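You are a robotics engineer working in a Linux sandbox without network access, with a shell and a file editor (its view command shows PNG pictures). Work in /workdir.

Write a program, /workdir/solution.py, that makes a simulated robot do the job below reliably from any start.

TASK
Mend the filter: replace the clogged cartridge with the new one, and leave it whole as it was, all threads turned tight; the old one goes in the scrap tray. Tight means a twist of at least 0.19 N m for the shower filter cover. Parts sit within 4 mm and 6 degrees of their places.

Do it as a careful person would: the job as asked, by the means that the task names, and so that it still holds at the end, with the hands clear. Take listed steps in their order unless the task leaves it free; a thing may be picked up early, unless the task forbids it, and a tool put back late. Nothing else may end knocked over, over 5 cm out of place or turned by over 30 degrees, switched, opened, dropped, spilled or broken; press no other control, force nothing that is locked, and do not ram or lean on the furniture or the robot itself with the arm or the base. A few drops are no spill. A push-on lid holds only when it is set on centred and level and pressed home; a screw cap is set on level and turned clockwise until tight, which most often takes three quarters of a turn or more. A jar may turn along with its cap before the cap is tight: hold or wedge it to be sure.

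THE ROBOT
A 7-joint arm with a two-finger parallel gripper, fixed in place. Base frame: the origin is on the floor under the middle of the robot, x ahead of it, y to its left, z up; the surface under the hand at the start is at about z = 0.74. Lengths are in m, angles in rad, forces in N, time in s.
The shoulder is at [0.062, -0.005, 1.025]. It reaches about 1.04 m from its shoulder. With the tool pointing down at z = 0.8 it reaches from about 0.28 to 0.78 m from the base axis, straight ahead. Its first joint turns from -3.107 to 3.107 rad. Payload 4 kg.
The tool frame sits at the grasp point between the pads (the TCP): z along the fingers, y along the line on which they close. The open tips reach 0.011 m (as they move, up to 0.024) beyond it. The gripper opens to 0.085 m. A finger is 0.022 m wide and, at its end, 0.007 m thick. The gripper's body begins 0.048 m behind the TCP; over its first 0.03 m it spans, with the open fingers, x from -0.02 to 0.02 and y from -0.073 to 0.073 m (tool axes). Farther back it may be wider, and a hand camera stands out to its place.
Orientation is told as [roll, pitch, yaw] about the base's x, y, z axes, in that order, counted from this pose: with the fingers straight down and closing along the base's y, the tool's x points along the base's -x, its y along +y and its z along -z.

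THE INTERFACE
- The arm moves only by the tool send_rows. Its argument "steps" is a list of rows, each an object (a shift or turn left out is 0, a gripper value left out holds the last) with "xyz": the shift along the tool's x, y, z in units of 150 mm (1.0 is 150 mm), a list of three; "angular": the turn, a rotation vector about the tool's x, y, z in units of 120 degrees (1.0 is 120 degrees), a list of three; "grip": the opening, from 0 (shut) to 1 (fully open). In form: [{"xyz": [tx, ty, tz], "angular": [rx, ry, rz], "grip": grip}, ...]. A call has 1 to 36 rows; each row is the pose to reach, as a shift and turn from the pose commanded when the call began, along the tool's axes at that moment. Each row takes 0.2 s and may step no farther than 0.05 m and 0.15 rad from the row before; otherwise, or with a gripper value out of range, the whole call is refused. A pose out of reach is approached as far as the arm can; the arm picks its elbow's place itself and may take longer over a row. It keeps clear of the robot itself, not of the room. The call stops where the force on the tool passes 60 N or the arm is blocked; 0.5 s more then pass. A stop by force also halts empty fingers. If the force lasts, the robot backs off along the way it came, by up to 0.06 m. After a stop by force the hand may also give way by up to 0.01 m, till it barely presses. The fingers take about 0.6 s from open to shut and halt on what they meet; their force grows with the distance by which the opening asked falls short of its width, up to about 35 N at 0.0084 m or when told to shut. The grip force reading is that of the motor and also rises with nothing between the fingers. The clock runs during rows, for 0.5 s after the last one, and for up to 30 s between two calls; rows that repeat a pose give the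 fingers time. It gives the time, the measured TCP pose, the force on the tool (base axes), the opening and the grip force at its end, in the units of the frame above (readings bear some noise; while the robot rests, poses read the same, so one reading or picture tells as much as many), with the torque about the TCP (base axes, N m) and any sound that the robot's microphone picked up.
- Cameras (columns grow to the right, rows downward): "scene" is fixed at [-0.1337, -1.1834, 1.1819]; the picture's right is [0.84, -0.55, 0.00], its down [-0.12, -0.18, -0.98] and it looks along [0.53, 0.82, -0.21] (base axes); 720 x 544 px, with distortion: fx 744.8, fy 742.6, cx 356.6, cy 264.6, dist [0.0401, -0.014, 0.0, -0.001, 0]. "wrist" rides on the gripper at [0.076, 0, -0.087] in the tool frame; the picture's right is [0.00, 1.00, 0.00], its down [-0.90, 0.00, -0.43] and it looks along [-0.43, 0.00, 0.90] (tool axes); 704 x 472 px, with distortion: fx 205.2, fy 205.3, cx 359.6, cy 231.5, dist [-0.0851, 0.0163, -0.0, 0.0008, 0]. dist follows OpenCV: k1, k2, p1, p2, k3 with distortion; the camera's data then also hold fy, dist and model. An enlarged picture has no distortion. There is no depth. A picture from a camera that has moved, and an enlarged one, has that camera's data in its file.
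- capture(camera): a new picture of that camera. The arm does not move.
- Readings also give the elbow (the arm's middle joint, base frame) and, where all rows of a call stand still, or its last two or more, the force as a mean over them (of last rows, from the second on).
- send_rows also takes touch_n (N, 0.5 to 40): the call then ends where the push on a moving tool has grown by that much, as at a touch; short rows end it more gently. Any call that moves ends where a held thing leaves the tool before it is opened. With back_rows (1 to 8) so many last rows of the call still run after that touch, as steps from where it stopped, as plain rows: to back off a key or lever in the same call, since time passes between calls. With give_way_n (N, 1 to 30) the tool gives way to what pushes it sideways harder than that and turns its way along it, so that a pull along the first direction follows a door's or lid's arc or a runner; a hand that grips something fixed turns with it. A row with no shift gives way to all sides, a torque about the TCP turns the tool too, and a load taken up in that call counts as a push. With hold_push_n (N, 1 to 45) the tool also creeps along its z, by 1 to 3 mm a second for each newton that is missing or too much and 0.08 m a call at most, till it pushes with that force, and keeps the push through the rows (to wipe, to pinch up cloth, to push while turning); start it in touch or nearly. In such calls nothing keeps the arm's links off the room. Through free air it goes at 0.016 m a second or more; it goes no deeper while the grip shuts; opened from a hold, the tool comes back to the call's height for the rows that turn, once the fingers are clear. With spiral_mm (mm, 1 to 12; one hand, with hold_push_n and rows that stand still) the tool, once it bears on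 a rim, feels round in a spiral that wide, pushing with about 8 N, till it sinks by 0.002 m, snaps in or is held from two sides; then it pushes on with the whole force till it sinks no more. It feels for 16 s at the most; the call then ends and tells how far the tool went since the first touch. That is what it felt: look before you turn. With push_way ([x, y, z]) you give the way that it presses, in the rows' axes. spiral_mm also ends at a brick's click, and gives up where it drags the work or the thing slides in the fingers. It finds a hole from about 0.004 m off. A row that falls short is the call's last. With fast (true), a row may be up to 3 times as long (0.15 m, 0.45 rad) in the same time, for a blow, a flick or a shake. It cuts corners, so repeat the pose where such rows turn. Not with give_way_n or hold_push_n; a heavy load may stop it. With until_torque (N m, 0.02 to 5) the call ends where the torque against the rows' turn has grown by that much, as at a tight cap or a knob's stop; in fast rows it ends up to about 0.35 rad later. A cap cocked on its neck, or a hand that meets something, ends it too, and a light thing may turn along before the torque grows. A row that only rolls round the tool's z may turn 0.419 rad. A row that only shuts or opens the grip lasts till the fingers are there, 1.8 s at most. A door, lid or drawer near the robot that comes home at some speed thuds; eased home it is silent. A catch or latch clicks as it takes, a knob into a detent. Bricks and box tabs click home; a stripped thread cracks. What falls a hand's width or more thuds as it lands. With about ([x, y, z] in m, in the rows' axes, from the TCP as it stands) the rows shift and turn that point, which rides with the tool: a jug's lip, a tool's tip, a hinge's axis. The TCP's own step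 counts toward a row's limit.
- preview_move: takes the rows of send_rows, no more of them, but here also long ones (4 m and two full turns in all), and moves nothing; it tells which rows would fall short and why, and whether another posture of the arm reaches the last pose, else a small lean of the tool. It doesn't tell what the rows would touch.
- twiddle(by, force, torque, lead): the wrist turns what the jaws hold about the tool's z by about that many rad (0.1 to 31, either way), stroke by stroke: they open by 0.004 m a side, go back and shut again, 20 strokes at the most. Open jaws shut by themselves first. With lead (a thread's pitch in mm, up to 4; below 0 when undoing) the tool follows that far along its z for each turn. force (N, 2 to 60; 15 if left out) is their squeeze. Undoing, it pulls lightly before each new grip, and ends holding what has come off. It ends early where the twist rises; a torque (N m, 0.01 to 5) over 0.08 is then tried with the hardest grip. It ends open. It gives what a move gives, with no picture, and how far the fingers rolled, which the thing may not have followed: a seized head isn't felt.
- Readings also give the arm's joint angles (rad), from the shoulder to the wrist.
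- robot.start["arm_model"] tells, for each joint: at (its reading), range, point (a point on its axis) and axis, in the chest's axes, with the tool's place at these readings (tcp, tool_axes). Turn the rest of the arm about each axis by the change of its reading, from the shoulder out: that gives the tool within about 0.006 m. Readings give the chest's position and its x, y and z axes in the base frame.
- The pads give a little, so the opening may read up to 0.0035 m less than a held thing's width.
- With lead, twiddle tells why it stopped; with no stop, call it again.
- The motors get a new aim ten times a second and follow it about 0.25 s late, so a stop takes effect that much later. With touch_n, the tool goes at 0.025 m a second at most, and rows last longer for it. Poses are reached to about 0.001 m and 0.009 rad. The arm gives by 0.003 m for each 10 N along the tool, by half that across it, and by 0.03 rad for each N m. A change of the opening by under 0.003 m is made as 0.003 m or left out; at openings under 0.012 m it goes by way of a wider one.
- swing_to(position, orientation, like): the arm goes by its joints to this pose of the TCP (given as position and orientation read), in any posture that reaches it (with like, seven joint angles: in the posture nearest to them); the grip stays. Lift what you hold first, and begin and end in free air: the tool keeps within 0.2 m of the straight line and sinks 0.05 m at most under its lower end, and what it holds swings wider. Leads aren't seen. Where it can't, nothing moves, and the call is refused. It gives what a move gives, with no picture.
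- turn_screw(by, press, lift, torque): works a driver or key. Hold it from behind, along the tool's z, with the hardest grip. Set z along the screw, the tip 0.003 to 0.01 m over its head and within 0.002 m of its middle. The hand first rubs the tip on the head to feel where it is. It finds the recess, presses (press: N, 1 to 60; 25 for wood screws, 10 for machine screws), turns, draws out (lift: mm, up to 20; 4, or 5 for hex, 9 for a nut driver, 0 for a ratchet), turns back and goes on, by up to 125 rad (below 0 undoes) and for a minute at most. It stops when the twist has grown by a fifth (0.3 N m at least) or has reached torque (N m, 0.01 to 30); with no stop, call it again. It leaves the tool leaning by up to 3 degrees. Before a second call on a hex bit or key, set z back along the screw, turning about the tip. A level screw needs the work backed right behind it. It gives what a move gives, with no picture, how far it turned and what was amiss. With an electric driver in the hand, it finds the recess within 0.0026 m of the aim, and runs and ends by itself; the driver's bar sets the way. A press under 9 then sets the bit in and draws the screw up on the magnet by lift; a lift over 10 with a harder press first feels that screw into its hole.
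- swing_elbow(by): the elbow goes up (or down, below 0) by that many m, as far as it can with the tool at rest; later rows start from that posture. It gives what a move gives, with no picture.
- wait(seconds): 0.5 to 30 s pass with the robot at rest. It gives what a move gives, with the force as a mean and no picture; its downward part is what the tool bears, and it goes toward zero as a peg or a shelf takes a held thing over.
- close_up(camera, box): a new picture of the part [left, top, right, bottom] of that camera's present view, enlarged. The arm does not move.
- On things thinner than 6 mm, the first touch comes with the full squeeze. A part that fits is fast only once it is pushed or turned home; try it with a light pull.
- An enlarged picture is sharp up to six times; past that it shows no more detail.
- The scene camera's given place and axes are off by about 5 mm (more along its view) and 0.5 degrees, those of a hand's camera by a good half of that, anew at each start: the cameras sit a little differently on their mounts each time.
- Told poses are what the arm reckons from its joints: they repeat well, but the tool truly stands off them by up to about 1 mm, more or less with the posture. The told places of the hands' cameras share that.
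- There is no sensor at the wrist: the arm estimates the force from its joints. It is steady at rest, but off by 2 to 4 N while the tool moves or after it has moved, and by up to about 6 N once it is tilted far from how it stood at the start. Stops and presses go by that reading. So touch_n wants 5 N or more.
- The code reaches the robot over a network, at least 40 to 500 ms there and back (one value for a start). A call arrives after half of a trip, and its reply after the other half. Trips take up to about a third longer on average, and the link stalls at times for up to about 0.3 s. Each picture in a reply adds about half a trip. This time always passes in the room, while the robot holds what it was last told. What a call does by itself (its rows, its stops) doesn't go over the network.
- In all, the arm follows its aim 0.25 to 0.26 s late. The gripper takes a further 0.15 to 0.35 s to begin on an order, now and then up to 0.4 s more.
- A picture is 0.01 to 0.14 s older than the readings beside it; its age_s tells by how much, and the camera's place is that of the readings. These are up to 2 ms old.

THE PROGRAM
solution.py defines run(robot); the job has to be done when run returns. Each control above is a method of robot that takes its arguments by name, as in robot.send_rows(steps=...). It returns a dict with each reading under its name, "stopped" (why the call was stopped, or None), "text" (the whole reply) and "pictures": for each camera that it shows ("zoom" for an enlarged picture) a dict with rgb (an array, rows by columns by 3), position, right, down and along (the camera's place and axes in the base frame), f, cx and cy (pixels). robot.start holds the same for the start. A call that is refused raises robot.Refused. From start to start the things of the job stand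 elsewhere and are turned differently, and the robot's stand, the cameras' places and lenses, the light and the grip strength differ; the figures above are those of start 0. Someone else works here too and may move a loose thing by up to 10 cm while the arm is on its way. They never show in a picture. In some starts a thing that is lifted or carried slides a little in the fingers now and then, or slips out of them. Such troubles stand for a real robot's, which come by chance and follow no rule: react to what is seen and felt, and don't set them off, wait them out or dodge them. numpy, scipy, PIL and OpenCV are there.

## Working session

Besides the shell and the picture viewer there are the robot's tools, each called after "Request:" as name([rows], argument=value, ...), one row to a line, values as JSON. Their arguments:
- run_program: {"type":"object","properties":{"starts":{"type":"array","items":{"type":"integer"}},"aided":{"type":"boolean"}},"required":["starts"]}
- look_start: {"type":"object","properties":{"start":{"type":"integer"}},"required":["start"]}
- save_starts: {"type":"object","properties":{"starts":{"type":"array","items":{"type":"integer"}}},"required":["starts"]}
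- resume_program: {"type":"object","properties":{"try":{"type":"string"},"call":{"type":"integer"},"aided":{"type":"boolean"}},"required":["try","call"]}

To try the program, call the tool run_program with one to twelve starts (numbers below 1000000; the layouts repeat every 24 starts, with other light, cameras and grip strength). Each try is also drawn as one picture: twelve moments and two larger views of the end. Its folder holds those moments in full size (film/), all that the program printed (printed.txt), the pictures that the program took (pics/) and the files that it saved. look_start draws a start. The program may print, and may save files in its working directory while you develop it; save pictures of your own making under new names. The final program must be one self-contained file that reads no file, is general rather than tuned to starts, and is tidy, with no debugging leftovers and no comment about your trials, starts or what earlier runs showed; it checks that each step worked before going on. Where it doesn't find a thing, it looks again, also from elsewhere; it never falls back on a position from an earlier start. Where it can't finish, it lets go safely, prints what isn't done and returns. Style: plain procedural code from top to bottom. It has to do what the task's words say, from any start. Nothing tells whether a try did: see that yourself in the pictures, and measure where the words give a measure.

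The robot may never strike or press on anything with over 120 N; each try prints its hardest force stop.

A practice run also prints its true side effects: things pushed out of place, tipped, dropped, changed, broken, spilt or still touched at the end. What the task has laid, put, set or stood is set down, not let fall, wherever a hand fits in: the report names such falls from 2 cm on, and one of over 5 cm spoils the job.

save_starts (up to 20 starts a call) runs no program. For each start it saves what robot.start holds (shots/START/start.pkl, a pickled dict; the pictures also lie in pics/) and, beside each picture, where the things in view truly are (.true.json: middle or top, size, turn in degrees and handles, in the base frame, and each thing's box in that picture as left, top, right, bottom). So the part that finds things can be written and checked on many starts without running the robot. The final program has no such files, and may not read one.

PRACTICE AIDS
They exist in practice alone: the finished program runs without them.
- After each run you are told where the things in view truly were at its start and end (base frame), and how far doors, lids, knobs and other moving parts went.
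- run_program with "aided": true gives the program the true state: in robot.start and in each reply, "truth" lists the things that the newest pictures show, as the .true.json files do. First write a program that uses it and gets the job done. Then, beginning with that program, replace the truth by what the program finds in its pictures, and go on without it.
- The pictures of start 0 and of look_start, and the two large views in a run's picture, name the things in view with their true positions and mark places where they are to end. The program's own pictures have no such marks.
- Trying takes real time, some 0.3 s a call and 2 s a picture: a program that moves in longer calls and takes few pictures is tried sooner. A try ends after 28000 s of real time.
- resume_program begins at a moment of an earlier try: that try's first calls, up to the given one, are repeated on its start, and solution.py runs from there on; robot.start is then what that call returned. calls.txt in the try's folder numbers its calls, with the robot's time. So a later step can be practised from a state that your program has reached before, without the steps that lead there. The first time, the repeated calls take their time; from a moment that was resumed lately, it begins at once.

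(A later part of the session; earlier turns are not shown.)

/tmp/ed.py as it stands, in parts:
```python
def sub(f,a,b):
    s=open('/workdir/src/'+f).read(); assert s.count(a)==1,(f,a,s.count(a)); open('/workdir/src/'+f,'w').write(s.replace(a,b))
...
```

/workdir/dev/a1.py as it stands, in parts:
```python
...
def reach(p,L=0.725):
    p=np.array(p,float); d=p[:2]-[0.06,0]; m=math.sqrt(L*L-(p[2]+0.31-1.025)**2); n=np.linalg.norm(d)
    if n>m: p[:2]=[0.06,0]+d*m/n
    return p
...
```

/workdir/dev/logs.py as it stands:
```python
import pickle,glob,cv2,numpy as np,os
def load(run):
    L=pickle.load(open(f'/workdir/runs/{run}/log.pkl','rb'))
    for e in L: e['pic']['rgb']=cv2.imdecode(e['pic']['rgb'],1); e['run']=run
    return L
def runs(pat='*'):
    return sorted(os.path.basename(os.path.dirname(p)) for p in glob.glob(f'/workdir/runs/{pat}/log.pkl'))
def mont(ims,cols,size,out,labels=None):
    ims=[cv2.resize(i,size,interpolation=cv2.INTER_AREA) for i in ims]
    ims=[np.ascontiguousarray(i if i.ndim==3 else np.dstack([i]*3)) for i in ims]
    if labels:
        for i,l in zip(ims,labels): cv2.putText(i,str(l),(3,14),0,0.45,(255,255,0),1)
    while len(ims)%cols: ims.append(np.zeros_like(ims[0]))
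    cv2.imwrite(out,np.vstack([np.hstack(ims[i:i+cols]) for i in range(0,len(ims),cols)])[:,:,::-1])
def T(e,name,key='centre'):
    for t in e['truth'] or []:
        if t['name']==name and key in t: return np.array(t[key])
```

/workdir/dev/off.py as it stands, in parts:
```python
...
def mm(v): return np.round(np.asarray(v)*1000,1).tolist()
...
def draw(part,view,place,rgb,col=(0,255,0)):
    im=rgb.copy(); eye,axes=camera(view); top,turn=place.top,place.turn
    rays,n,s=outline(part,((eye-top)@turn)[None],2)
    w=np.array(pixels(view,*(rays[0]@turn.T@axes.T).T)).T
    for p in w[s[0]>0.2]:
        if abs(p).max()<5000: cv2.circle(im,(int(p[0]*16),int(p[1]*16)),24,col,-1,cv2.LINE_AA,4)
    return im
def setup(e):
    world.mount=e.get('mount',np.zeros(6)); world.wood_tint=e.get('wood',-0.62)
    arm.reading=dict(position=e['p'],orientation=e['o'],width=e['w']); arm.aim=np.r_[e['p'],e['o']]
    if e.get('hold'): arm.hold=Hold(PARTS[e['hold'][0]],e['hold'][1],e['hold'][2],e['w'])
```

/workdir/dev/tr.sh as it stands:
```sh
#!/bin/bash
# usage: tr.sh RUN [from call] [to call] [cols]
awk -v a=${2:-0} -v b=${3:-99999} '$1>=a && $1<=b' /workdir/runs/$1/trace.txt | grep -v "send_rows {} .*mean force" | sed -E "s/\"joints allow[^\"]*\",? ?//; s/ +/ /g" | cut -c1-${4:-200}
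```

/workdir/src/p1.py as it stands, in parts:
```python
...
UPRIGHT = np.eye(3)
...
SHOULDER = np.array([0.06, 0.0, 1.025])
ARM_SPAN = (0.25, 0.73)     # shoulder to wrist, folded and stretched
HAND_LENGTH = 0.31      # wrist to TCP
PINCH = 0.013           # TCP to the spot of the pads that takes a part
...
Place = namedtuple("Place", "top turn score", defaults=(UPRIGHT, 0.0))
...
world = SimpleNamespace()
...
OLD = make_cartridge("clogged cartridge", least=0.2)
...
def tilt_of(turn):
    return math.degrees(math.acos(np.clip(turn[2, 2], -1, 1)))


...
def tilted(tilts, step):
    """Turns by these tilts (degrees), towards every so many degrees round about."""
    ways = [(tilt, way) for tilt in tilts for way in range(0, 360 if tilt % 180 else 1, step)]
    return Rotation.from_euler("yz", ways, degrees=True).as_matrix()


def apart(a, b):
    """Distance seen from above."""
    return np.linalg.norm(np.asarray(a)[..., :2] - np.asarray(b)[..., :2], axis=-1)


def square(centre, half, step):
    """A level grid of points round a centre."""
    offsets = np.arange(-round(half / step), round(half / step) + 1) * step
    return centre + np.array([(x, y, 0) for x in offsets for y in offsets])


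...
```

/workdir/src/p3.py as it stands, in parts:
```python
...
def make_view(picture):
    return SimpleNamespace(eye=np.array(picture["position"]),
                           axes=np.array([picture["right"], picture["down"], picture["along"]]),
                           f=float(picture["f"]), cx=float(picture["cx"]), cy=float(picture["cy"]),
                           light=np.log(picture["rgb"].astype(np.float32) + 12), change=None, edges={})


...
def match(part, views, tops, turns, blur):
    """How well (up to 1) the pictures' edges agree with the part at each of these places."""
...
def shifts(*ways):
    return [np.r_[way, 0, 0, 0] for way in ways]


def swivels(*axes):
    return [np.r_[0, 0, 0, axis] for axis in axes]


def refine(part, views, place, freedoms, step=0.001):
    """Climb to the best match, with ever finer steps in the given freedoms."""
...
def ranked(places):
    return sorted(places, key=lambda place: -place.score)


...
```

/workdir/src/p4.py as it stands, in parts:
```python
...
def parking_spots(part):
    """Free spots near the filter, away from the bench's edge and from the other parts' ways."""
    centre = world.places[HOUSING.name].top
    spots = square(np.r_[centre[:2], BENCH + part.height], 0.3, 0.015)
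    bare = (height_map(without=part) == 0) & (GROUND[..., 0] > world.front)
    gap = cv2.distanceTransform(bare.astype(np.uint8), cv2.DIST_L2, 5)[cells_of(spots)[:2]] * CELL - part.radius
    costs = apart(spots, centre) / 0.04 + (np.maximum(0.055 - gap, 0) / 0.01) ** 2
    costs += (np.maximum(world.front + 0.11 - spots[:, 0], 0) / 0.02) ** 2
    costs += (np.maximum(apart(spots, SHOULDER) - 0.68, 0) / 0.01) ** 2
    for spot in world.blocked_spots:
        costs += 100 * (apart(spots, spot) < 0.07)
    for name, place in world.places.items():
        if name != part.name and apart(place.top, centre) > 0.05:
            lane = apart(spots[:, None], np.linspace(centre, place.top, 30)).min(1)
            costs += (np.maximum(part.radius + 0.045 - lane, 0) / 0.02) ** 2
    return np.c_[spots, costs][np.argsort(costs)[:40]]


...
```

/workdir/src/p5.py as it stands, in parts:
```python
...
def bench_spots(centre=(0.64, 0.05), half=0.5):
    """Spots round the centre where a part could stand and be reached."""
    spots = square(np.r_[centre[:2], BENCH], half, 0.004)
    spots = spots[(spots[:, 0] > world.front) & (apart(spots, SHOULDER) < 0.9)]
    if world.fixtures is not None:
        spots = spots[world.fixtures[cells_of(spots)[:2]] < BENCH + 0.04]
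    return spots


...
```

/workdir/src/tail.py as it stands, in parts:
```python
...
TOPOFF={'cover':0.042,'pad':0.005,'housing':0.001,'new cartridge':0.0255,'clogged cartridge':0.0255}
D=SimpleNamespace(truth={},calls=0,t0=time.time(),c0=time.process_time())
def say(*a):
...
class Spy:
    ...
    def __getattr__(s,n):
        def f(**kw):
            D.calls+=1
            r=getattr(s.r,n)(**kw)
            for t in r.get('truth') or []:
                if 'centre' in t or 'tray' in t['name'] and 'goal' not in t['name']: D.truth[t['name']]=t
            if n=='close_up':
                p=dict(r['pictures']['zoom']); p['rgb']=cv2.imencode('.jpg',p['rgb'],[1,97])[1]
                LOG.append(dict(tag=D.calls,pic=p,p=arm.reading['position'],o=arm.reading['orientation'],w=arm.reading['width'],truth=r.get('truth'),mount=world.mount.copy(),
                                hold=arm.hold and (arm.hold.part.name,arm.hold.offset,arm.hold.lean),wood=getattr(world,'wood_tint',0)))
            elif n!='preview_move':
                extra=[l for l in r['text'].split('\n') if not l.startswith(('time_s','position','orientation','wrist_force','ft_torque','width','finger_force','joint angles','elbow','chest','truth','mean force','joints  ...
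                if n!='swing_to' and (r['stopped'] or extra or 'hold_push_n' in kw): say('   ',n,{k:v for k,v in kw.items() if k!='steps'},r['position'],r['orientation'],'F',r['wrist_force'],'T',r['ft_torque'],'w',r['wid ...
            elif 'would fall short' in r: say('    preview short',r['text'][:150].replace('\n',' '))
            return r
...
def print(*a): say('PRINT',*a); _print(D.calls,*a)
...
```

```bash
cd /workdir; grep -l " aim " runs/*/trace.txt; for f in $(grep -l " aim " runs/*/trace.txt); do grep " aim \|idle\|closed\| open " $f | cut -c1-110 | awk 'NR<4 || NR%2==0'; done; dev/tr.sh 035_start90 370 460 260
```

```text
runs/026_start34/trace.txt
runs/026_start35/trace.txt
 32   62.0 idle [-0.08, 0.16, 0.04]
 33   63.9 closed [-0.04, 0.2, 0.15] 26.3
 34   65.1 aim -0.544 -0.545 [-0.09, 0.15, 0.14] 0.0439 False
 35   66.3 aim -0.564 -0.565 [-0.04, 0.23, 0.17] 0.0439 False
 37   68.7 aim -0.604 -0.597 [0.09, 0.32, 0.4] 0.0439 False
 39   71.1 aim -0.644 -0.633 [0.1, 0.27, 0.59] 0.0439 False
 41   73.5 aim -0.684 -0.675 [0.03, 0.46, 0.43] 0.0436 False
 43   76.0 aim -0.724 -0.719 [0.17, 0.43, 0.4] 0.0436 False
 45   78.4 aim -0.764 -0.757 [0.0, 0.42, 0.3] 0.0432 False
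 47   80.8 aim -0.804 -0.805 [0.02, 0.19, 0.26] 0.0428 False
 49   83.3 aim -0.874 -0.859 [-0.06, 0.15, 0.48] 0.0424 False
 51   85.7 aim -0.974 -0.956 [0.01, 0.17, 0.74] 0.0432 False
 53   88.1 aim -1.074 -1.056 [0.21, 0.29, 0.65] 0.0439 False
 55   90.5 aim -1.174 -1.162 [0.16, 0.23, 0.46] 0.0439 False
 57   93.0 aim -1.274 -1.264 [0.19, 0.06, 0.4] 0.0436 False
 59   95.4 aim -1.374 -1.365 [0.02, 0.13, 0.41] 0.0424 False
 61   97.8 aim -1.474 -1.454 [-0.03, 0.37, 0.81] 0.0432 False
 63  100.3 aim -1.574 -1.561 [-0.01, 0.57, 0.76] 0.0436 False
 33   70.2 idle [0.09, -0.16, 0.13]
 34   71.8 closed [0.09, -0.24, 0.13] 36.0
 35   73.0 aim -0.544 -0.539 [0.41, -0.27, 0.14] 0.044 False
 36   74.1 aim -0.564 -0.557 [0.39, -0.58, 0.09] 0.044 False
 38   76.5 aim -0.604 -0.59 [0.25, -0.29, 0.29] 0.044 False
 40   78.8 aim -0.644 -0.623 [0.19, -0.48, 0.67] 0.044 False
 42   81.1 aim -0.684 -0.667 [0.28, -0.37, 0.54] 0.044 False
 44   83.4 aim -0.724 -0.707 [0.28, -0.3, 0.53] 0.0435 False
 46   85.7 aim -0.764 -0.752 [-0.01, -0.01, 0.48] 0.0432 False
 48   88.0 aim -0.804 -0.798 [0.21, -0.4, 0.34] 0.0432 False
 50   90.3 aim -0.874 -0.857 [0.59, -0.5, 0.59] 0.0424 False
 52   92.7 aim -0.974 -0.942 [0.11, -0.17, 1.0] 0.0432 False
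 54   95.0 aim -1.074 -1.054 [0.1, -0.53, 0.75] 0.044 False
 56   97.3 aim -1.174 -1.156 [0.28, -0.51, 0.55] 0.044 False
 58   99.6 aim -1.274 -1.26 [0.15, -0.51, 0.29] 0.0435 False
 60  101.9 aim -1.374 -1.36 [-0.04, -0.11, 0.21] 0.0429 False
 62  104.2 aim -1.474 -1.44 [0.14, 0.0, 0.78] 0.0429 False
 64  106.5 aim -1.574 -1.548 [-0.08, -0.02, 0.69] 0.0435 False
378 784.4 fit cover [715.0, -0.1, 875.1] tilt 0.3 sc 0.49 err [0.0, -0.3, 0.1] true tilt 0
378 784.4 == screw the cover tight real 910 cpu 80
388 804.0 fit cover [714.9, 0.2, 875.2] tilt 0.3 sc 0.51 err [-0.1, -0.0, 0.2] true tilt 0
433 956.1 send_rows {'until_torque': 0.4} [0.7151, -0.0002, 0.8727] [0.005, -0.003, -0.684] F [-0.6, -1.4, 0.3] T [0.13, -0.16, 0.14] w 0.044 ['stopped in row 5: the torque grew by the amount asked; the commanded pose is now the measured one']
442 972.7 fit cover [715.1, -0.1, 869.0] tilt 0.3 sc 0.49 err [0.1, -0.3, -0.0] true tilt 0
453 996.7 PRINT The cover is tightened with 0.99 N m.
453 996.7 == move the hand clear real 1154 cpu 85
454 999.8 PRINT The filter is mended.
454 999.8 end real 1156 cpu 85
```

```bash
cd /workdir; for r in 021_start0 022_start2 031_start54 031_start55 031_start57 031_start59 032_start81 033_start83 033_start84 033_start85; do echo "## $r"; grep -m1 "map front" runs/$r/trace.txt | cut -c1-110; grep -m2 -A30 "cover slipped" runs/$r/trace.txt | grep -m1 "fit cover" | cut -c1-140;  grep "DROP cover\|left the tool" runs/$r/trace.txt | head -2 | cut -c1-140; tail -2 runs/$r/printed.txt | head -1 | cut -c1-100; done
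```

```text
## 021_start0
 11   16.1 map front 0.425 ['cover [611.9, -49.9, 869.0] tilt 0.0 sc 0.35 err [-3.1, 0.1, 0.0] true tilt 0', '
148  322.2 fit cover [803.4, -10.9, 759.1] tilt 116.6 sc 0.29 err [0.7, -0.4, -0.1] true tilt 117
128  270.9     send_rows {} [0.6849, 0.0221, 0.8812] [0.0, 0.035, -1.569] F [0.1, 0.6, 0.0] T [-0.07, -0.06, -0.08] w 0.0 ["joints allow a t

## 022_start2
 11   18.2 map front 0.53 ['cover [714.8, -98.7, 869.0] tilt 0.0 sc 0.30 err [-0.2, 1.3, 0.0] true tilt 0', 'n
139  366.3 fit cover [645.2, 31.7, 822.1] tilt 0.0 sc 0.43 err [-0.8, -1.3, -1.9] true tilt 0
123  316.9     send_rows {} [0.64, 0.0344, 0.8671] [-0.007, -0.012, -1.576] F [0.1, 0.5, -0.4] T [-0.08, -0.11, -0.06] w 0.0327 ['stopped in
295 Not done: put the clogged cartridge in the tray, fit the new cartridge, fit the pad, set the cov
## 031_start54
 10   16.3 map front 0.48 ['cover [665.2, 52.3, 869.0] tilt 0.0 sc 0.42 err [0.2, 2.3, 0.0] true tilt 0', 'new
136  322.4 fit cover [767.7, -10.6, 754.9] tilt 107.5 sc 0.25 err [223.6, -360.6, -10.5] true tilt 116
202 Not done: set the cover aside, set the pad aside, put the clogged cartridge in the tray, fit the
## 031_start55
 10   12.7 map front 0.52 ['cover [711.2, -44.4, 869.0] tilt 0.0 sc 0.30 err [-3.8, 5.6, 0.0] true tilt 0', 'n
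163  339.4 fit cover [794.8, 292.6, 766.7] tilt 93.8 sc 0.23 err [166.6, 709.8, -8.5] true tilt 116
280 Not done: set the cover aside, set the pad aside, put the clogged cartridge in the tray, fit the
## 031_start57
 10   21.8 map front 0.43 ['cover [615.8, 53.6, 869.0] tilt 0.0 sc 0.35 err [0.8, 3.6, 0.0] true tilt 0', 'new
141  287.3 fit cover [534.3, 179.3, 759.7] tilt 116.7 sc 0.24 err [-187.2, -106.9, -2.4] true tilt 180
303 Not done: set the cover aside, set the pad aside, put the clogged cartridge in the tray, fit the
## 031_start59
 10   24.2 map front 0.53 ['cover [718.2, 52.3, 869.0] tilt 0.0 sc 0.26 err [3.2, 2.3, 0.0] true tilt 0', 'new
162  387.8 fit cover [627.4, -110.9, 759.5] tilt 117.5 sc 0.34 err [-1.1, -0.2, 0.9] true tilt 116
446 Not done: put the clogged cartridge in the tray, fit the new cartridge, fit the pad, set the cov
## 032_start81
 10   14.9 map front 0.43 ['cover [615.8, 49.5, 869.0] tilt 0.0 sc 0.35 err [0.8, -0.5, 0.0] true tilt 0', 'ne
360  606.7     send_rows {} [0.7193, 0.1559, 0.8723] [-0.003, 0.007, -1.48] F [0.1, 0.5, 0.0] T [0.12, 0.15, -0.21] w 0.0316 ['stopped in ro
529 Not done: set the cover on, screw the cover tight, move the hand clear.
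## 033_start83
 10   14.0 map front 0.525 ['cover [712.0, 47.8, 869.0] tilt 0.0 sc 0.29 err [-3.0, -2.3, 0.0] true tilt 0', '
143  326.6 fit cover [691.6, -81.5, 761.1] tilt 115.4 sc 0.41 err [0.3, -1.4, 1.2] true tilt 116
119  262.7 DROP cover tilt -10 [646.6, 172.0, 918.8] filter [-68.6, 122.4]
808 1368.2 DROP cover tilt 2 [684.4, 215.8, 911.1] filter [-31.2, 166.6]
1140 Not done: set the cover on, screw the cover tight, move the hand clear.
## 033_start84
 10   15.0 map front 0.43 ['cover [613.1, 2.9, 869.0] tilt 0.0 sc 0.31 err [-1.9, 2.9, 0.0] true tilt 0', 'new
146  359.5 fit cover [715.6, 98.6, 822.6] tilt 0.0 sc 0.52 err [-0.4, -0.4, -1.4] true tilt 0
122  292.0 DROP cover tilt 0 [720.1, 104.7, 859.8] filter [105.2, 104.7]
497  973.6     send_rows {} [0.715, 0.1061, 0.887] [0.001, 0.0, -1.571] F [0.5, -0.2, -2.0] T [0.04, 0.1, -0.08] w 0.0324 ['stopped in row 8
641 The filter is mended.
## 033_start85
 10   18.0 map front 0.475 ['cover [661.6, -101.1, 869.0] tilt 0.0 sc 0.39 err [-3.4, -1.1, 0.0] true tilt 0',
142  324.9 fit cover [599.9, -150.2, 759.9] tilt 116.7 sc 0.35 err [-1.1, -0.2, 0.8] true tilt 116
118  263.9 DROP cover tilt -7 [608.3, -1.1, 917.9] filter [-55.5, 98.4]
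441  927.0     send_rows {} [0.7495, 0.1024, 0.8378] [0.002, 0.082, -1.573] F [-0.3, 2.0, -1.4] T [-0.17, -0.06, -0.07] w 0.0092 ['stopped i
538 Not done: put the clogged cartridge in the tray, fit the new cartridge, fit the pad, set the cov
```

```bash
cd /workdir; cat > /tmp/e8.py <<'EOF'
import sys; sys.path.insert(0,'/tmp')
from ed import *
sub('p4.py','''    """Free spots near the filter, away from the bench's edge and from the other parts' ways."""''',
'''    """Free spots near the filter, off the other parts' ways, midway between the bench's edge and the arm's reach."""''')
sub('p4.py','''    costs += (np.maximum(world.front + 0.11 - spots[:, 0], 0) / 0.02) ** 2
''','''    costs += ((spots[:, 0] - (world.front + FARTHEST) / 2) / (0.025 if part.toppled else 0.08)) ** 2
''')
sub('p1.py','''HAND_LENGTH = 0.31      # wrist to TCP''','''FARTHEST = 0.9          # the farthest that a part can be picked up
HAND_LENGTH = 0.31      # wrist to TCP''')
sub('p5.py','apart(spots, SHOULDER) < 0.9)','apart(spots, SHOULDER) < FARTHEST)')
sub('tail.py','''            D.calls+=1
''','''            D.calls+=1
            if time.time()-D.t0>D.limit: raise RuntimeError('time guard')
''')
sub('tail.py','calls=0,','calls=0,limit=2400,')
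EOF
python /tmp/e8.py; sed -i "s/^PROB=.*/PROB={'pad':0.4,'clogged cartridge':0.9,'new cartridge':0.9,'cover':0.6}; TILT=0.2; MAXN=1; OFFSET=0.3/" src/x_drop.py; dev/build.sh tail.py x_drop.py
```

```text
1444 solution.py
```

Request:
run_program(starts=[98,99,100,101], aided=true)

```text
start 98: the program ran to its end; ended at 1258 s after 750 calls; force stops 0; side effects: none; picture: runs/036_start98/film.png
truly, at the start (base frame, m): new cartridge middle [0.73, -0.298, 0.773], turned -86.0 degrees; shower filter cover middle [0.715, -0.1, 0.827], turned -90.0 degrees; scrap tray top [0.72, 0.22, 0.744], turned -90.0 degrees; shower filter housing middle [0.715, -0.1, 0.772], turned -90.0 degrees
truly, at the end (base frame, m): shower filter cover middle [0.715, -0.1, 0.827], turned -110.0 degrees; clogged cartridge middle [0.72, 0.221, 0.777], turned -69.0 degrees; scrap tray top [0.72, 0.221, 0.744], turned -90.0 degrees; shower filter housing middle [0.715, -0.1, 0.772], turned -94.0 degrees; scrap tray middle [0.72, 0.221, 0.755], turned -90.0 degrees
161 Trying to set the pad aside: the pad slipped out of the fingers.
217 Trying to put the clogged cartridge in the tray: the clogged cartridge slipped out of the fingers.
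322 Trying to fit the new cartridge: the new cartridge slipped out of the fingers.
522 Trying to set the cover on: the cover slipped out of the fingers.
610 Trying to set the cover on: the cover has moved.
749 The cover is tightened with 0.71 N m.
750 The filter is mended.
750 1258.3 end real 1517 cpu 270

start 99: the program ran to its end; ended at 2192 s after 1034 calls; force stops 0; side effects: none; picture: runs/036_start99/film.png
truly, at the start (base frame, m): new cartridge middle [0.644, -0.258, 0.773], turned 30.0 degrees; shower filter cover middle [0.715, -0.05, 0.827], turned -90.0 degrees; scrap tray top [0.72, 0.27, 0.744], turned -90.0 degrees; shower filter housing middle [0.715, -0.05, 0.772], turned -90.0 degrees
truly, at the end (base frame, m): new cartridge middle [0.644, -0.258, 0.773], turned 31.0 degrees; sediment pad middle [0.659, -0.148, 0.745], turned -88.0 degrees; shower filter cover middle [0.67, 0.1, 0.782], turned -92.0 degrees; clogged cartridge middle [0.651, -0.354, 0.767], turned 135.0 degrees; scrap tray top [0.72, 0.27, 0.744], turned -90.0 degrees; leaflet middle [0.874, -0.336, 0.873], turned -89.0 degrees; shower filter housing middle [0.715, -0.05, 0.772], turned -90.0 degrees
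158 Trying to set the pad aside: the pad slipped out of the fingers.
214 Trying to put the clogged cartridge in the tray: the clogged cartridge slipped out of the fingers.
259 Trying to put the clogged cartridge in the tray: the clogged cartridge has moved.
298 Trying to put the clogged cartridge in the tray: the clogged cartridge has moved.
356 Trying to put the clogged cartridge in the tray: something is in the way of the clogged cartridge.
581 Trying to put the clogged cartridge in the tray: the clogged cartridge does not stay upright.
756 Trying to put the clogged cartridge in the tray: the clogged cartridge does not stay upright.
928 Trying to put the clogged cartridge in the tray: the clogged cartridge does not stay upright.
976 Trying to put the clogged cartridge in the tray: the clogged cartridge slipped out of the fingers.
travel(poses[cheapest(poses, costs)])
                 ~~~~~~~~^^^^^^^^^^^^^^
  File "solution.py", line 603, in cheapest
    if np.isfinite(costs[index]) and reachable(poses[index]):
                                     ~~~~~~~~~^^^^^^^^^^^^^^
  File "solution.py", line 263, in reachable
    return "would fall short" not in arm.robot.preview_move(steps=rows_to(poses))
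                                     ~~~~~~~~~~~~~~~~~~~~~~^^^^^^^^^^^^^^^^^^^^^^
  File "solution.py", line 1437, in g
    r=f(**k)
  File "solution.py", line 1345, in f
    if time.time()-D.t0>D.limit: raise RuntimeError('time guard')
                                 ^^^^^^^^^^^^^^^^^^^^^^^^^^^^^^^^
RuntimeError: time guard

1035 2191.2 end real 2411 cpu 682

start 100: the program ran to its end; ended at 1558 s after 845 calls; force stops 0; side effects: none; picture: runs/036_start100/film.png
truly, at the start (base frame, m): new cartridge middle [0.77, 0.113, 0.773], turned 159.0 degrees; shower filter cover middle [0.565, 0.0, 0.827], turned -90.0 degrees; scrap tray top [0.57, 0.32, 0.744], turned -90.0 degrees; scrap tray middle [0.57, 0.32, 0.755], turned -90.0 degrees; long divider middle [0.45, 0.665, 0.765], turned -90.0 degrees
truly, at the end (base frame, m): shower filter cover middle [0.565, 0.0, 0.827], turned 176.0 degrees; clogged cartridge middle [0.569, 0.344, 0.777], turned -119.0 degrees; scrap tray top [0.567, 0.342, 0.744], turned -81.0 degrees; shower filter housing middle [0.565, 0.0, 0.772], turned -94.0 degrees; scrap tray middle [0.567, 0.342, 0.755], turned -81.0 degrees
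122 Trying to set the cover aside: the cover slipped out of the fingers.
278 Trying to set the pad aside: the pad slipped out of the fingers.
387 Trying to fit the new cartridge: the new cartridge slipped out of the fingers.
495 Trying to fit the pad: the pad slipped out of the fingers.
574 Trying to fit the pad: the pad slipped out of the fingers.
692 Trying to set the cover on: the cover slipped out of the fingers.
844 The cover is tightened with 0.54 N m.
845 The filter is mended.
845 1557.4 end real 1825 cpu 344

start 101: the program ran to its end; ended at 1563 s after 741 calls; force stops 0; side effects: sf clogged on the floor; sf clogged was dropped, not set down; picture: runs/036_start101/film.png
truly, at the start (base frame, m): new cartridge middle [0.591, -0.076, 0.773], turned -145.0 degrees; shower filter cover middle [0.615, 0.05, 0.827], turned -90.0 degrees; scrap tray top [0.62, 0.37, 0.744], turned -90.0 degrees; scrap tray middle [0.62, 0.37, 0.755], turned -90.0 degrees
truly, at the end (base frame, m): new cartridge middle [0.591, -0.076, 0.773], turned -145.0 degrees; sediment pad middle [0.495, 0.306, 0.745], turned -100.0 degrees; shower filter cover middle [0.676, 0.168, 0.782], turned -50.0 degrees; scrap tray top [0.62, 0.37, 0.744], turned -90.0 degrees; shower filter housing middle [0.615, 0.05, 0.772], turned -90.0 degrees; leaflet middle [0.765, -0.218, 0.873], turned -87.0 degrees
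118 Trying to set the cover aside: the cover slipped out of the fingers.
216 Trying to put the clogged cartridge in the tray: the clogged cartridge slipped out of the fingers.
278 Trying to put the clogged cartridge in the tray: the clogged cartridge is not to be seen.
339 Trying to put the clogged cartridge in the tray: the clogged cartridge is not to be seen.
394 Trying to put the clogged cartridge in the tray: the clogged cartridge is not to be seen.
456 Trying to put the clogged cartridge in the tray: the clogged cartridge is not to be seen.
517 Trying to put the clogged cartridge in the tray: the clogged cartridge is not to be seen.
572 Trying to put the clogged cartridge in the tray: the clogged cartridge is not to be seen.
627 Trying to put the clogged cartridge in the tray: the clogged cartridge is not to be seen.
682 Trying to put the clogged cartridge in the tray: the clogged cartridge is not to be seen.
737 Trying to put the clogged cartridge in the tray: the clogged cartridge is not to be seen.
741 Not done: put the clogged cartridge in the tray, fit the new cartridge, fit the pad, set the cover on, screw the cover tight, move the hand clear.
741 1563.2 end real 1742 cpu 465
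```

```bash
cd /workdir; dev/tr.sh 036_start99 195 600 190 | grep -v "preview short\|guess "
```

```text
197 409.5 fit clogged cartridge [714.6, -50.5, 830.1] tilt 0.0 sc 0.59 err [-1.4, -0.5, -0.4] true tilt 0
198 409.5 grip clogged cartridge [714.6, -51.6, 826.1] [0.0, 5.0, -90.0] lean 5
207 423.3 gauge clogged cartridge [713.5, -49.8, 829.2] tilt 1.9 sc 0.42 err [-1.5, -0.6, -1.3] true tilt 0 off [2.4, -1.4, -2.3] lean 7.1 bias 0.0 w 0.0541
210 427.3 gauge clogged cartridge [713.4, -49.7, 873.4] tilt 0.7 sc 0.49 err [-1.6, -0.0, -0.1] true tilt 0 off [1.8, -1.0, -3.3] lean 5.8 bias 0.7 w 0.0541
212 429.3 DROP clogged cartridge tilt 0 [719.3, -32.5, 871.9] filter [5.8, 17.5]
214 432.4 carry SETBACK the clogged cartridge slipped out of the fingers
214 432.4 PRINT Trying to put the clogged cartridge in the tray: the clogged cartridge slipped out of the fingers.
228 455.4 fit scrap tray [718.0, 269.6, 769.0] tilt 0.0 sc 0.66 err [-2.0, -0.4]
243 500.2 fit None
249 505.0 fit clogged cartridge [711.1, -43.7, 822.4] tilt 13.0 sc 0.26 err [7.9, 17.1, -21.5] true tilt 45
250 505.0 grip clogged cartridge [713.7, -42.2, 818.6] [9.0, -1.0, -138.0] lean -10
250 505.0 OFFSET [8.9, 0.0, -1.5]
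259 515.8 fit clogged cartridge [712.5, -48.0, 815.3] tilt 11.1 sc 0.25 err [8.1, 11.4, -28.8] true tilt 45
259 515.8 PRINT Trying to put the clogged cartridge in the tray: the clogged cartridge has moved.
273 538.9 fit scrap tray [718.1, 269.5, 769.2] tilt 0.0 sc 0.66 err [-1.9, -0.5]
288 583.8 fit clogged cartridge [705.3, -33.3, 846.2] tilt 16.2 sc 0.23 err [2.4, 31.5, 2.8] true tilt 45
289 583.8 grip clogged cartridge [707.8, -31.1, 842.8] [4.0, 6.0, -134.0] lean -10
298 594.4 fit clogged cartridge [710.7, -32.8, 833.5] tilt 20.6 sc 0.25 err [7.9, 21.7, -9.4] true tilt 45
298 594.4 PRINT Trying to put the clogged cartridge in the tray: the clogged cartridge has moved.
312 617.9 fit scrap tray [718.1, 269.5, 769.2] tilt 0.0 sc 0.67 err [-1.9, -0.5]
327 665.8 fit clogged cartridge [702.6, -56.6, 848.0] tilt 20.2 sc 0.21 err [0.3, 10.1, 5.1] true tilt 45
328 665.8 grip clogged cartridge [706.1, -53.5, 845.0] [0.0, 5.0, -140.0] lean -15
337 681.6 gauge clogged cartridge [704.7, -59.3, 862.3] tilt 25.0 sc 0.16 err [6.4, 6.0, 19.1] true tilt 50 off [-4.4, 0.0, -3.4] lean -15.0 bias 0.0 w 0.0544
340 685.3 gauge clogged cartridge [722.7, -39.6, 865.4] tilt 4.9 sc 0.29 err [19.2, 8.9, 2.0] true tilt 50 off [20.2, 0.4, 10.1] lean 10.3 bias 1.1 w 0.0536
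343 692.1 carried [718.1, 269.5, 803.0] [712.1, 248.6, 849.4] [0.0, 10.0, -105.0]
345 692.1 gauge clogged cartridge [709.8, 269.6, 842.9] tilt 4.2 sc 0.29 err [1.5, 15.8, 4.4] true tilt 54 off [17.3, -7.6, 8.8] lean 14.6 bias 1.1 w 0.0536
349 698.0 send_rows {'touch_n': 8} [0.7211, 0.249, 0.8192] [0.004, 0.256, -1.836] F [-0.2, -1.2, -2.0] T [0.13, 0.27, 0.03] w 0.0536 ["stopped in row 12: '"]
350 702.9 touch False excess [0.0, -0.3, 24.2]
351 702.9 gauge clogged cartridge [718.9, 270.4, 826.7] tilt 0.3 sc 0.29 err [2.0, 15.3, 6.2] true tilt 58 off [17.3, -7.2, 9.5] lean 14.8 bias 1.1 w 0.0536
355 707.5 send_rows {'touch_n': 8} [0.7207, 0.2498, 0.819] [-0.003, 0.26, -1.838] F [1.0, -1.5, 0.5] T [-0.02, 0.33, 0.1] w 0.0536 ["stopped in row 7: '"]
356 711.4 touch False excess [-0.3, 0.4, 22.9]
356 711.4 PRINT Trying to put the clogged cartridge in the tray: something is in the way of the clogged cartridge.
359 714.2 gauge clogged cartridge [717.8, 270.8, 843.4] tilt 0.2 sc 0.31 err [1.7, 14.9, 5.9] true tilt 59 off [17.2, -7.5, 9.4] lean 14.8 bias 1.1 w 0.0536
361 721.4 carried [713.4, -200.0, 799.0] [700.7, -216.0, 847.7] [0.0, 15.0, -150.0]
362 721.4 gauge clogged cartridge [712.4, -200.5, 823.9] tilt 0.1 sc 0.31 err [11.3, 8.5, -14.6] true tilt 58 off [11.6, -7.1, 28.4] lean 14.8 bias 1.1 w 0.0536
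365 727.5 lower_upright SETBACK nothing bears the clogged cartridge
368 731.1 gauge clogged cartridge [714.3, -199.5, 842.0] tilt 0.2 sc 0.30 err [11.3, 8.4, -14.5] true tilt 58 off [11.4, -7.0, 29.1] lean 14.8 bias 1.1 w 0.0536
370 733.4 carried [713.4, -200.0, 799.0] [701.0, -215.3, 868.3] [0.0, 15.0, -150.0]
371 733.4 gauge clogged cartridge [714.5, -199.4, 843.3] tilt 0.3 sc 0.30 err [11.4, 8.5, -14.2] true tilt 58 off [11.4, -7.1, 29.1] lean 15.1 bias 1.1 w 0.0536
373 739.1 lower_upright SETBACK nothing bears the clogged cartridge
376 742.7 gauge clogged cartridge [714.5, -199.1, 841.5] tilt 0.2 sc 0.29 err [11.6, 8.8, -17.0] true tilt 58 off [11.1, -7.5, 31.1] lean 14.8 bias 1.1 w 0.0536
379 746.2 carried [713.4, -200.0, 799.0] [701.0, -215.9, 870.3] [0.0, 15.0, -150.0]
380 746.2 gauge clogged cartridge [713.9, -200.0, 843.3] tilt 0.2 sc 0.29 err [11.0, 9.0, -17.2] true tilt 58 off [11.0, -7.2, 31.3] lean 14.8 bias 1.1 w 0.0536
384 754.7 lower_upright SETBACK nothing bears the clogged cartridge
385 754.7 send_rows {'touch_n': 8} [0.7011, -0.2163, 0.8152] [0.005, 0.258, -2.618] F [0.1, -1.4, -0.8] T [0.08, 0.17, -0.06] w 0.0536 ["stopped in row 3: '"]
402 784.0 fit scrap tray [718.2, 269.4, 769.0] tilt 0.0 sc 0.66 err [-1.7, -0.6]
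417 832.1 fit clogged cartridge [708.6, -25.2, 838.7] tilt 31.2 sc 0.34 err [21.8, 184.6, 49.9] true tilt 90
423 837.3 fit clogged cartridge [713.8, -37.5, 817.0] tilt 23.8 sc 0.29 err [28.6, 176.7, 26.7] true tilt 90
445 854.7 fit clogged cartridge [675.4, -243.9, 768.2] tilt 87.9 sc 0.34 err [-1.7, -1.2, 0.3] true tilt 90
446 854.7 grip clogged cartridge [689.2, -224.7, 780.3] [0.0, -7.0, -126.0] lean -95
455 872.4 gauge clogged cartridge [675.6, -243.7, 768.3] tilt 87.9 sc 0.00 err [-1.5, -1.1, 0.4] true tilt 90 off [-21.9, 0.0, 14.9] lean -95.0 bias 0.0 w 0.0541
457 876.6 gauge clogged cartridge [675.5, -243.8, 847.8] tilt 87.8 sc 0.00 err [-1.5, -1.2, 0.8] true tilt 90 off [-21.9, 0.0, 14.9] lean -95.0 bias 0.3 w 0.0541
460 879.7 send_rows {'touch_n': 8} [0.6505, -0.3558, 0.7812] [-0.002, -0.088, -2.101] F [1.7, -3.2, 1.1] T [0.32, 0.44, -0.03] w 0.0541 ["stopped in row 14: '"]
478 936.7 fit clogged cartridge [701.4, -44.1, 852.1] tilt 20.2 sc 0.23 err [61.7, 299.9, 61.2] true tilt 90
485 948.3 fit clogged cartridge [633.0, -369.6, 766.6] tilt 91.1 sc 0.37 err [-0.8, 1.2, 0.1] true tilt 90
486 948.3 grip clogged cartridge [644.2, -351.0, 780.0] [0.0, 1.0, -121.0] lean -90
494 968.3 gauge clogged cartridge [632.7, -369.3, 766.8] tilt 90.8 sc 0.00 err [-0.3, 0.6, 0.2] true tilt 90 off [-22.0, 0.0, 13.0] lean -90.0 bias 0.0 w 0.0541
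496 971.8 gauge clogged cartridge [632.3, -369.2, 810.6] tilt 90.7 sc 0.00 err [0.3, 0.7, -0.1] true tilt 90 off [-22.0, 0.0, 13.0] lean -90.0 bias 0.1 w 0.0541
499 973.5 send_rows {'touch_n': 8} [0.65, -0.3564, 0.7805] [0.002, 0.0, -2.094] F [-0.7, -0.6, 0.7] T [0.03, 0.0, 0.21] w 0.0541 ["stopped in row 14: '"]
518 1035.1 fit clogged cartridge [641.4, -376.9, 766.9] tilt 91.2 sc 0.34 err [-0.8, 1.1, 0.4] true tilt 90
519 1035.1 grip clogged cartridge [652.3, -358.2, 780.3] [0.0, 1.0, -120.0] lean -90
529 1057.6 gauge clogged cartridge [641.1, -377.6, 767.5] tilt 90.7 sc 0.00 err [-0.1, -0.5, 0.8] true tilt 90 off [-22.0, 0.0, 13.0] lean -90.0 bias 0.0 w 0.0541
531 1061.0 gauge clogged cartridge [641.7, -377.6, 811.1] tilt 90.8 sc 0.00 err [-0.5, -0.6, 0.5] true tilt 90 off [-22.0, 0.0, 13.0] lean -90.0 bias -0.7 w 0.0541
534 1062.7 send_rows {'touch_n': 8} [0.6499, -0.3578, 0.781] [0.0, 0.0, -2.095] F [-0.2, -2.0, -0.2] T [0.32, 0.37, 0.19] w 0.0541 ["stopped in row 14: '"]
553 1124.7 fit clogged cartridge [636.4, -375.9, 766.2] tilt 89.5 sc 0.33 err [-2.0, 0.3, -1.0] true tilt 90
562 1124.7 grip clogged cartridge [645.0, -354.0, 778.5] [15.0, -5.0, -121.0] lean -95
573 1151.4 gauge clogged cartridge [637.1, -376.6, 766.0] tilt 89.4 sc 0.00 err [-0.3, -0.4, -1.2] true tilt 90 off [-21.9, 0.0, 14.9] lean -95.0 bias 0.0 w 0.0531
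575 1154.9 gauge clogged cartridge [636.3, -376.7, 811.1] tilt 89.4 sc 0.00 err [-1.1, -0.5, -1.2] true tilt 90 off [-21.9, 0.0, 14.9] lean -95.0 bias -0.2 w 0.0531
578 1157.1 send_rows {'touch_n': 8} [0.6513, -0.3566, 0.7787] [0.002, -0.087, -2.089] F [1.3, -0.8, -0.5] T [-0.18, 0.31, 0.09] w 0.0531 ["stopped in row 15: '"]
581 1165.8 PRINT Trying to put the clogged cartridge in the tray: the clogged cartridge does not stay upright.
583 1167.2 send_rows {} [0.6492, -0.356, 0.9811] [0.009, -0.085, -2.089] F [-0.3, -1.2, -2.0] T [0.03, 0.17, 0.23] w 0.0835 ['out of reach, approached as far as the arm can: row 7 (row 7: jo
595 1190.7 fit scrap tray [718.1, 269.6, 769.0] tilt 0.0 sc 0.67 err [-1.9, -0.4]
```

```bash
cd /workdir; dev/tr.sh 036_start101 195 240 190 | grep -v "preview short"
```

```text
199 446.0 fit clogged cartridge [617.4, 48.9, 829.9] tilt 0.0 sc 0.54 err [0.4, -1.1, -0.6] true tilt 0
200 446.0 grip clogged cartridge [617.4, 48.9, 825.9] [0.0, 0.0, -90.0] lean 0
200 446.0 OFFSET [4.3, 0.0, -7.5]
209 460.9 gauge clogged cartridge [615.8, 52.1, 834.5] tilt 3.8 sc 0.34 err [-1.2, 3.8, 3.1] true tilt 0 off [-1.4, -0.6, -1.0] lean -3.7 bias 0.0 w 0.0541
212 465.1 gauge clogged cartridge [616.0, 52.1, 873.0] tilt 4.8 sc 0.33 err [-1.0, 4.2, 3.6] true tilt 0 off [-3.1, -0.5, -1.0] lean -4.8 bias 2.0 w 0.0541
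214 467.8 DROP clogged cartridge tilt 0 [605.8, 85.9, 873.5] filter [-10.0, 36.8]
215 467.8 wait {'seconds': 1.5} [0.606, 0.0887, 0.8721] [0.0, -0.009, -1.487] F [0.8, 0.2, 0.2] T [-0.05, 0.06, 0.18] w 0.07 ['heard: thud, thud']
216 471.1 carry SETBACK the clogged cartridge slipped out of the fingers
216 471.1 PRINT Trying to put the clogged cartridge in the tray: the clogged cartridge slipped out of the fingers.
230 494.6 fit scrap tray [620.8, 369.0, 768.9] tilt 0.0 sc 0.67 err [0.8, -1.0]
239 508.4 guess clogged cartridge [491.6, 306.4, 749.0] tilt 160.0 sc 0.30 err [-334.6, -778.9, 746.0] true tilt 90
239 508.4 guess clogged cartridge [615.0, 77.4, 831.0] tilt 30.0 sc 0.30 err [-213.8, -1012.4, 781.9] true tilt 90
239 508.4 guess clogged cartridge [497.6, 308.5, 799.0] tilt 0.0 sc 0.29 err [-331.4, -768.5, 746.5] true tilt 90
239 508.4 guess clogged cartridge [608.4, 67.1, 867.0] tilt 15.0 sc 0.29 err [-216.1, -1014.7, 815.4] true tilt 90
```

```bash
cd /workdir; cat dev/off.py; cat dev/h6.py; python dev/h6.py 036_start99 229 262
```

```text
import sys,time,warnings; warnings.simplefilter('ignore'); sys.path.insert(0,'/workdir/dev')
from logs import *
SRC=os.environ.get("SRC","/workdir/src")
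exec(''.join(open(f'{SRC}/p{i}.py').read() for i in range(1,8)))
TN={'cover':'shower filter cover','pad':'sediment pad','housing':'shower filter housing'}
TOPOFF={'cover':0.042,'pad':0.005,'housing':0.001,'new cartridge':0.0255,'clogged cartridge':0.0255}
def mm(v): return np.round(np.asarray(v)*1000,1).tolist()
def true_top(e,part):
    c=T(e,TN.get(part.name,part.name)); return None if c is None else c+TOPOFF[part.name]*UP
def draw(part,view,place,rgb,col=(0,255,0)):
    im=rgb.copy(); eye,axes=camera(view); top,turn=place.top,place.turn
    rays,n,s=outline(part,((eye-top)@turn)[None],2)
    w=np.array(pixels(view,*(rays[0]@turn.T@axes.T).T)).T
    for p in w[s[0]>0.2]:
        if abs(p).max()<5000: cv2.circle(im,(int(p[0]*16),int(p[1]*16)),24,col,-1,cv2.LINE_AA,4)
    return im
def setup(e):
    world.mount=e.get('mount',np.zeros(6)); world.wood_tint=e.get('wood',-0.62)
    arm.reading=dict(position=e['p'],orientation=e['o'],width=e['w']); arm.aim=np.r_[e['p'],e['o']]
    if e.get('hold'): arm.hold=Hold(PARTS[e['hold'][0]],e['hold'][1],e['hold'][2],e['w'])
exec(open('/workdir/dev/off.py').read())
run,lo,hi=sys.argv[1],int(sys.argv[2]),int(sys.argv[3])
L=[e for e in load(run) if lo<=e['tag']<=hi and (e['p'][2]<1.08 or len(sys.argv)>4)]
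mont([e['pic']['rgb'] for e in L[:16]],4,(440,314),'/tmp/m.png',[e['tag'] for e in L])
```

View /tmp/m.png

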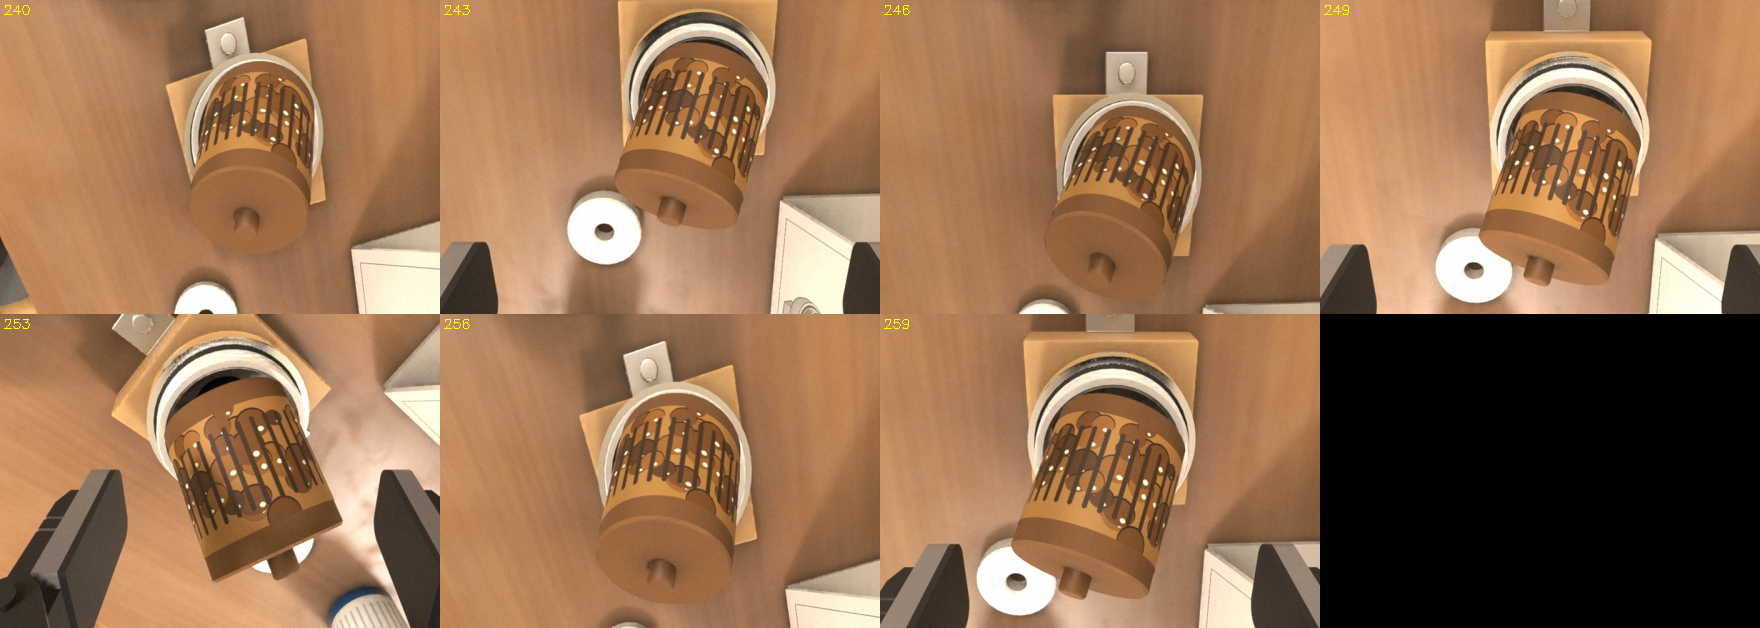

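```bash
cd /workdir; cat > dev/h9.py <<'EOF'
exec(open('/workdir/dev/off.py').read())
L={e['tag']:e for e in load('036_start99')}
def wide(part,views,centre):
    turns=tilted(range(0,91,15),30)
    mids=np.concatenate([square(np.r_[centre[:2],part.seat-part.height/2+rise],0.024,0.004) for rise in np.arange(0,0.037,0.006)])
    starts=[]
    for turn in turns:
        tops=mids+turn[:,2]*part.height/2
        s=match(part,views,tops,turn,0.002); starts.append(Place(tops[s.argmax()],turn,s.max()))
    return ranked(refine(part,views,st,shifts(*UPRIGHT)+swivels(*st.turn.T[:2]),0.002) for st in ranked(starts)[:8])
ims=[]
for tags in ((240,243),(246,249),(256,259),(414,417),(420,423)):
    if not all(t in L for t in tags): print('missing',tags,[t for t in L if abs(t-tags[0])<8]); continue
    setup(L[tags[0]]); views=[make_view(L[t]['pic']) for t in tags]; c=T(L[tags[0]],'clogged cartridge')
    t0=time.time(); R=wide(OLD,views,np.array([0.7135,-0.05])); print(tags,'%.1fs'%(time.time()-t0))
    for p in R[:5]: print('   sc %.2f tilt %.0f'%(p.score,tilt_of(p.turn)), mm(p.top-p.turn[:,2]*0.0255-c) if c is not None else '')
    ims+= [draw(OLD,v,R[0],L[t]['pic']['rgb']) for v,t in zip(views,tags)]
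mont(ims,4,(440,314),'/tmp/m.png',list(range(len(ims))))
EOF
python dev/h9.py
```

```text
(240, 243) 3.4s
   sc 0.45 tilt 44 [-0.8, -0.3, -0.4]
   sc 0.45 tilt 44 [-0.9, -0.2, -0.3]
   sc 0.28 tilt 5 [2.6, 11.5, -12.6]
   sc 0.25 tilt 10 [-3.2, 30.8, 11.5]
   sc 0.21 tilt 12 [-1.6, 16.3, -17.7]
(246, 249) 3.3s
   sc 0.46 tilt 44 [-0.8, 0.1, 0.0]
   sc 0.26 tilt 15 [4.1, 14.9, -9.8]
   sc 0.26 tilt 15 [4.3, 14.0, -10.8]
   sc 0.26 tilt 7 [4.5, 14.1, -14.0]
   sc 0.23 tilt 9 [3.0, 11.7, 5.7]
(256, 259) 3.3s
   sc 0.46 tilt 44 [-0.7, -0.6, -0.8]
   sc 0.27 tilt 10 [3.2, 13.6, -12.0]
   sc 0.26 tilt 41 [-1.3, 3.0, 6.8]
   sc 0.21 tilt 16 [0.4, 11.6, 4.3]
   sc 0.21 tilt 14 [0.9, 6.7, 22.9]
(414, 417) 3.0s
   sc 0.43 tilt 11 
   sc 0.42 tilt 16 
   sc 0.41 tilt 10 
   sc 0.39 tilt 18 
   sc 0.37 tilt 14 
(420, 423) 3.1s
   sc 0.42 tilt 15 
   sc 0.41 tilt 3 
   sc 0.41 tilt 12 
   sc 0.41 tilt 7 
   sc 0.40 tilt 16 
```

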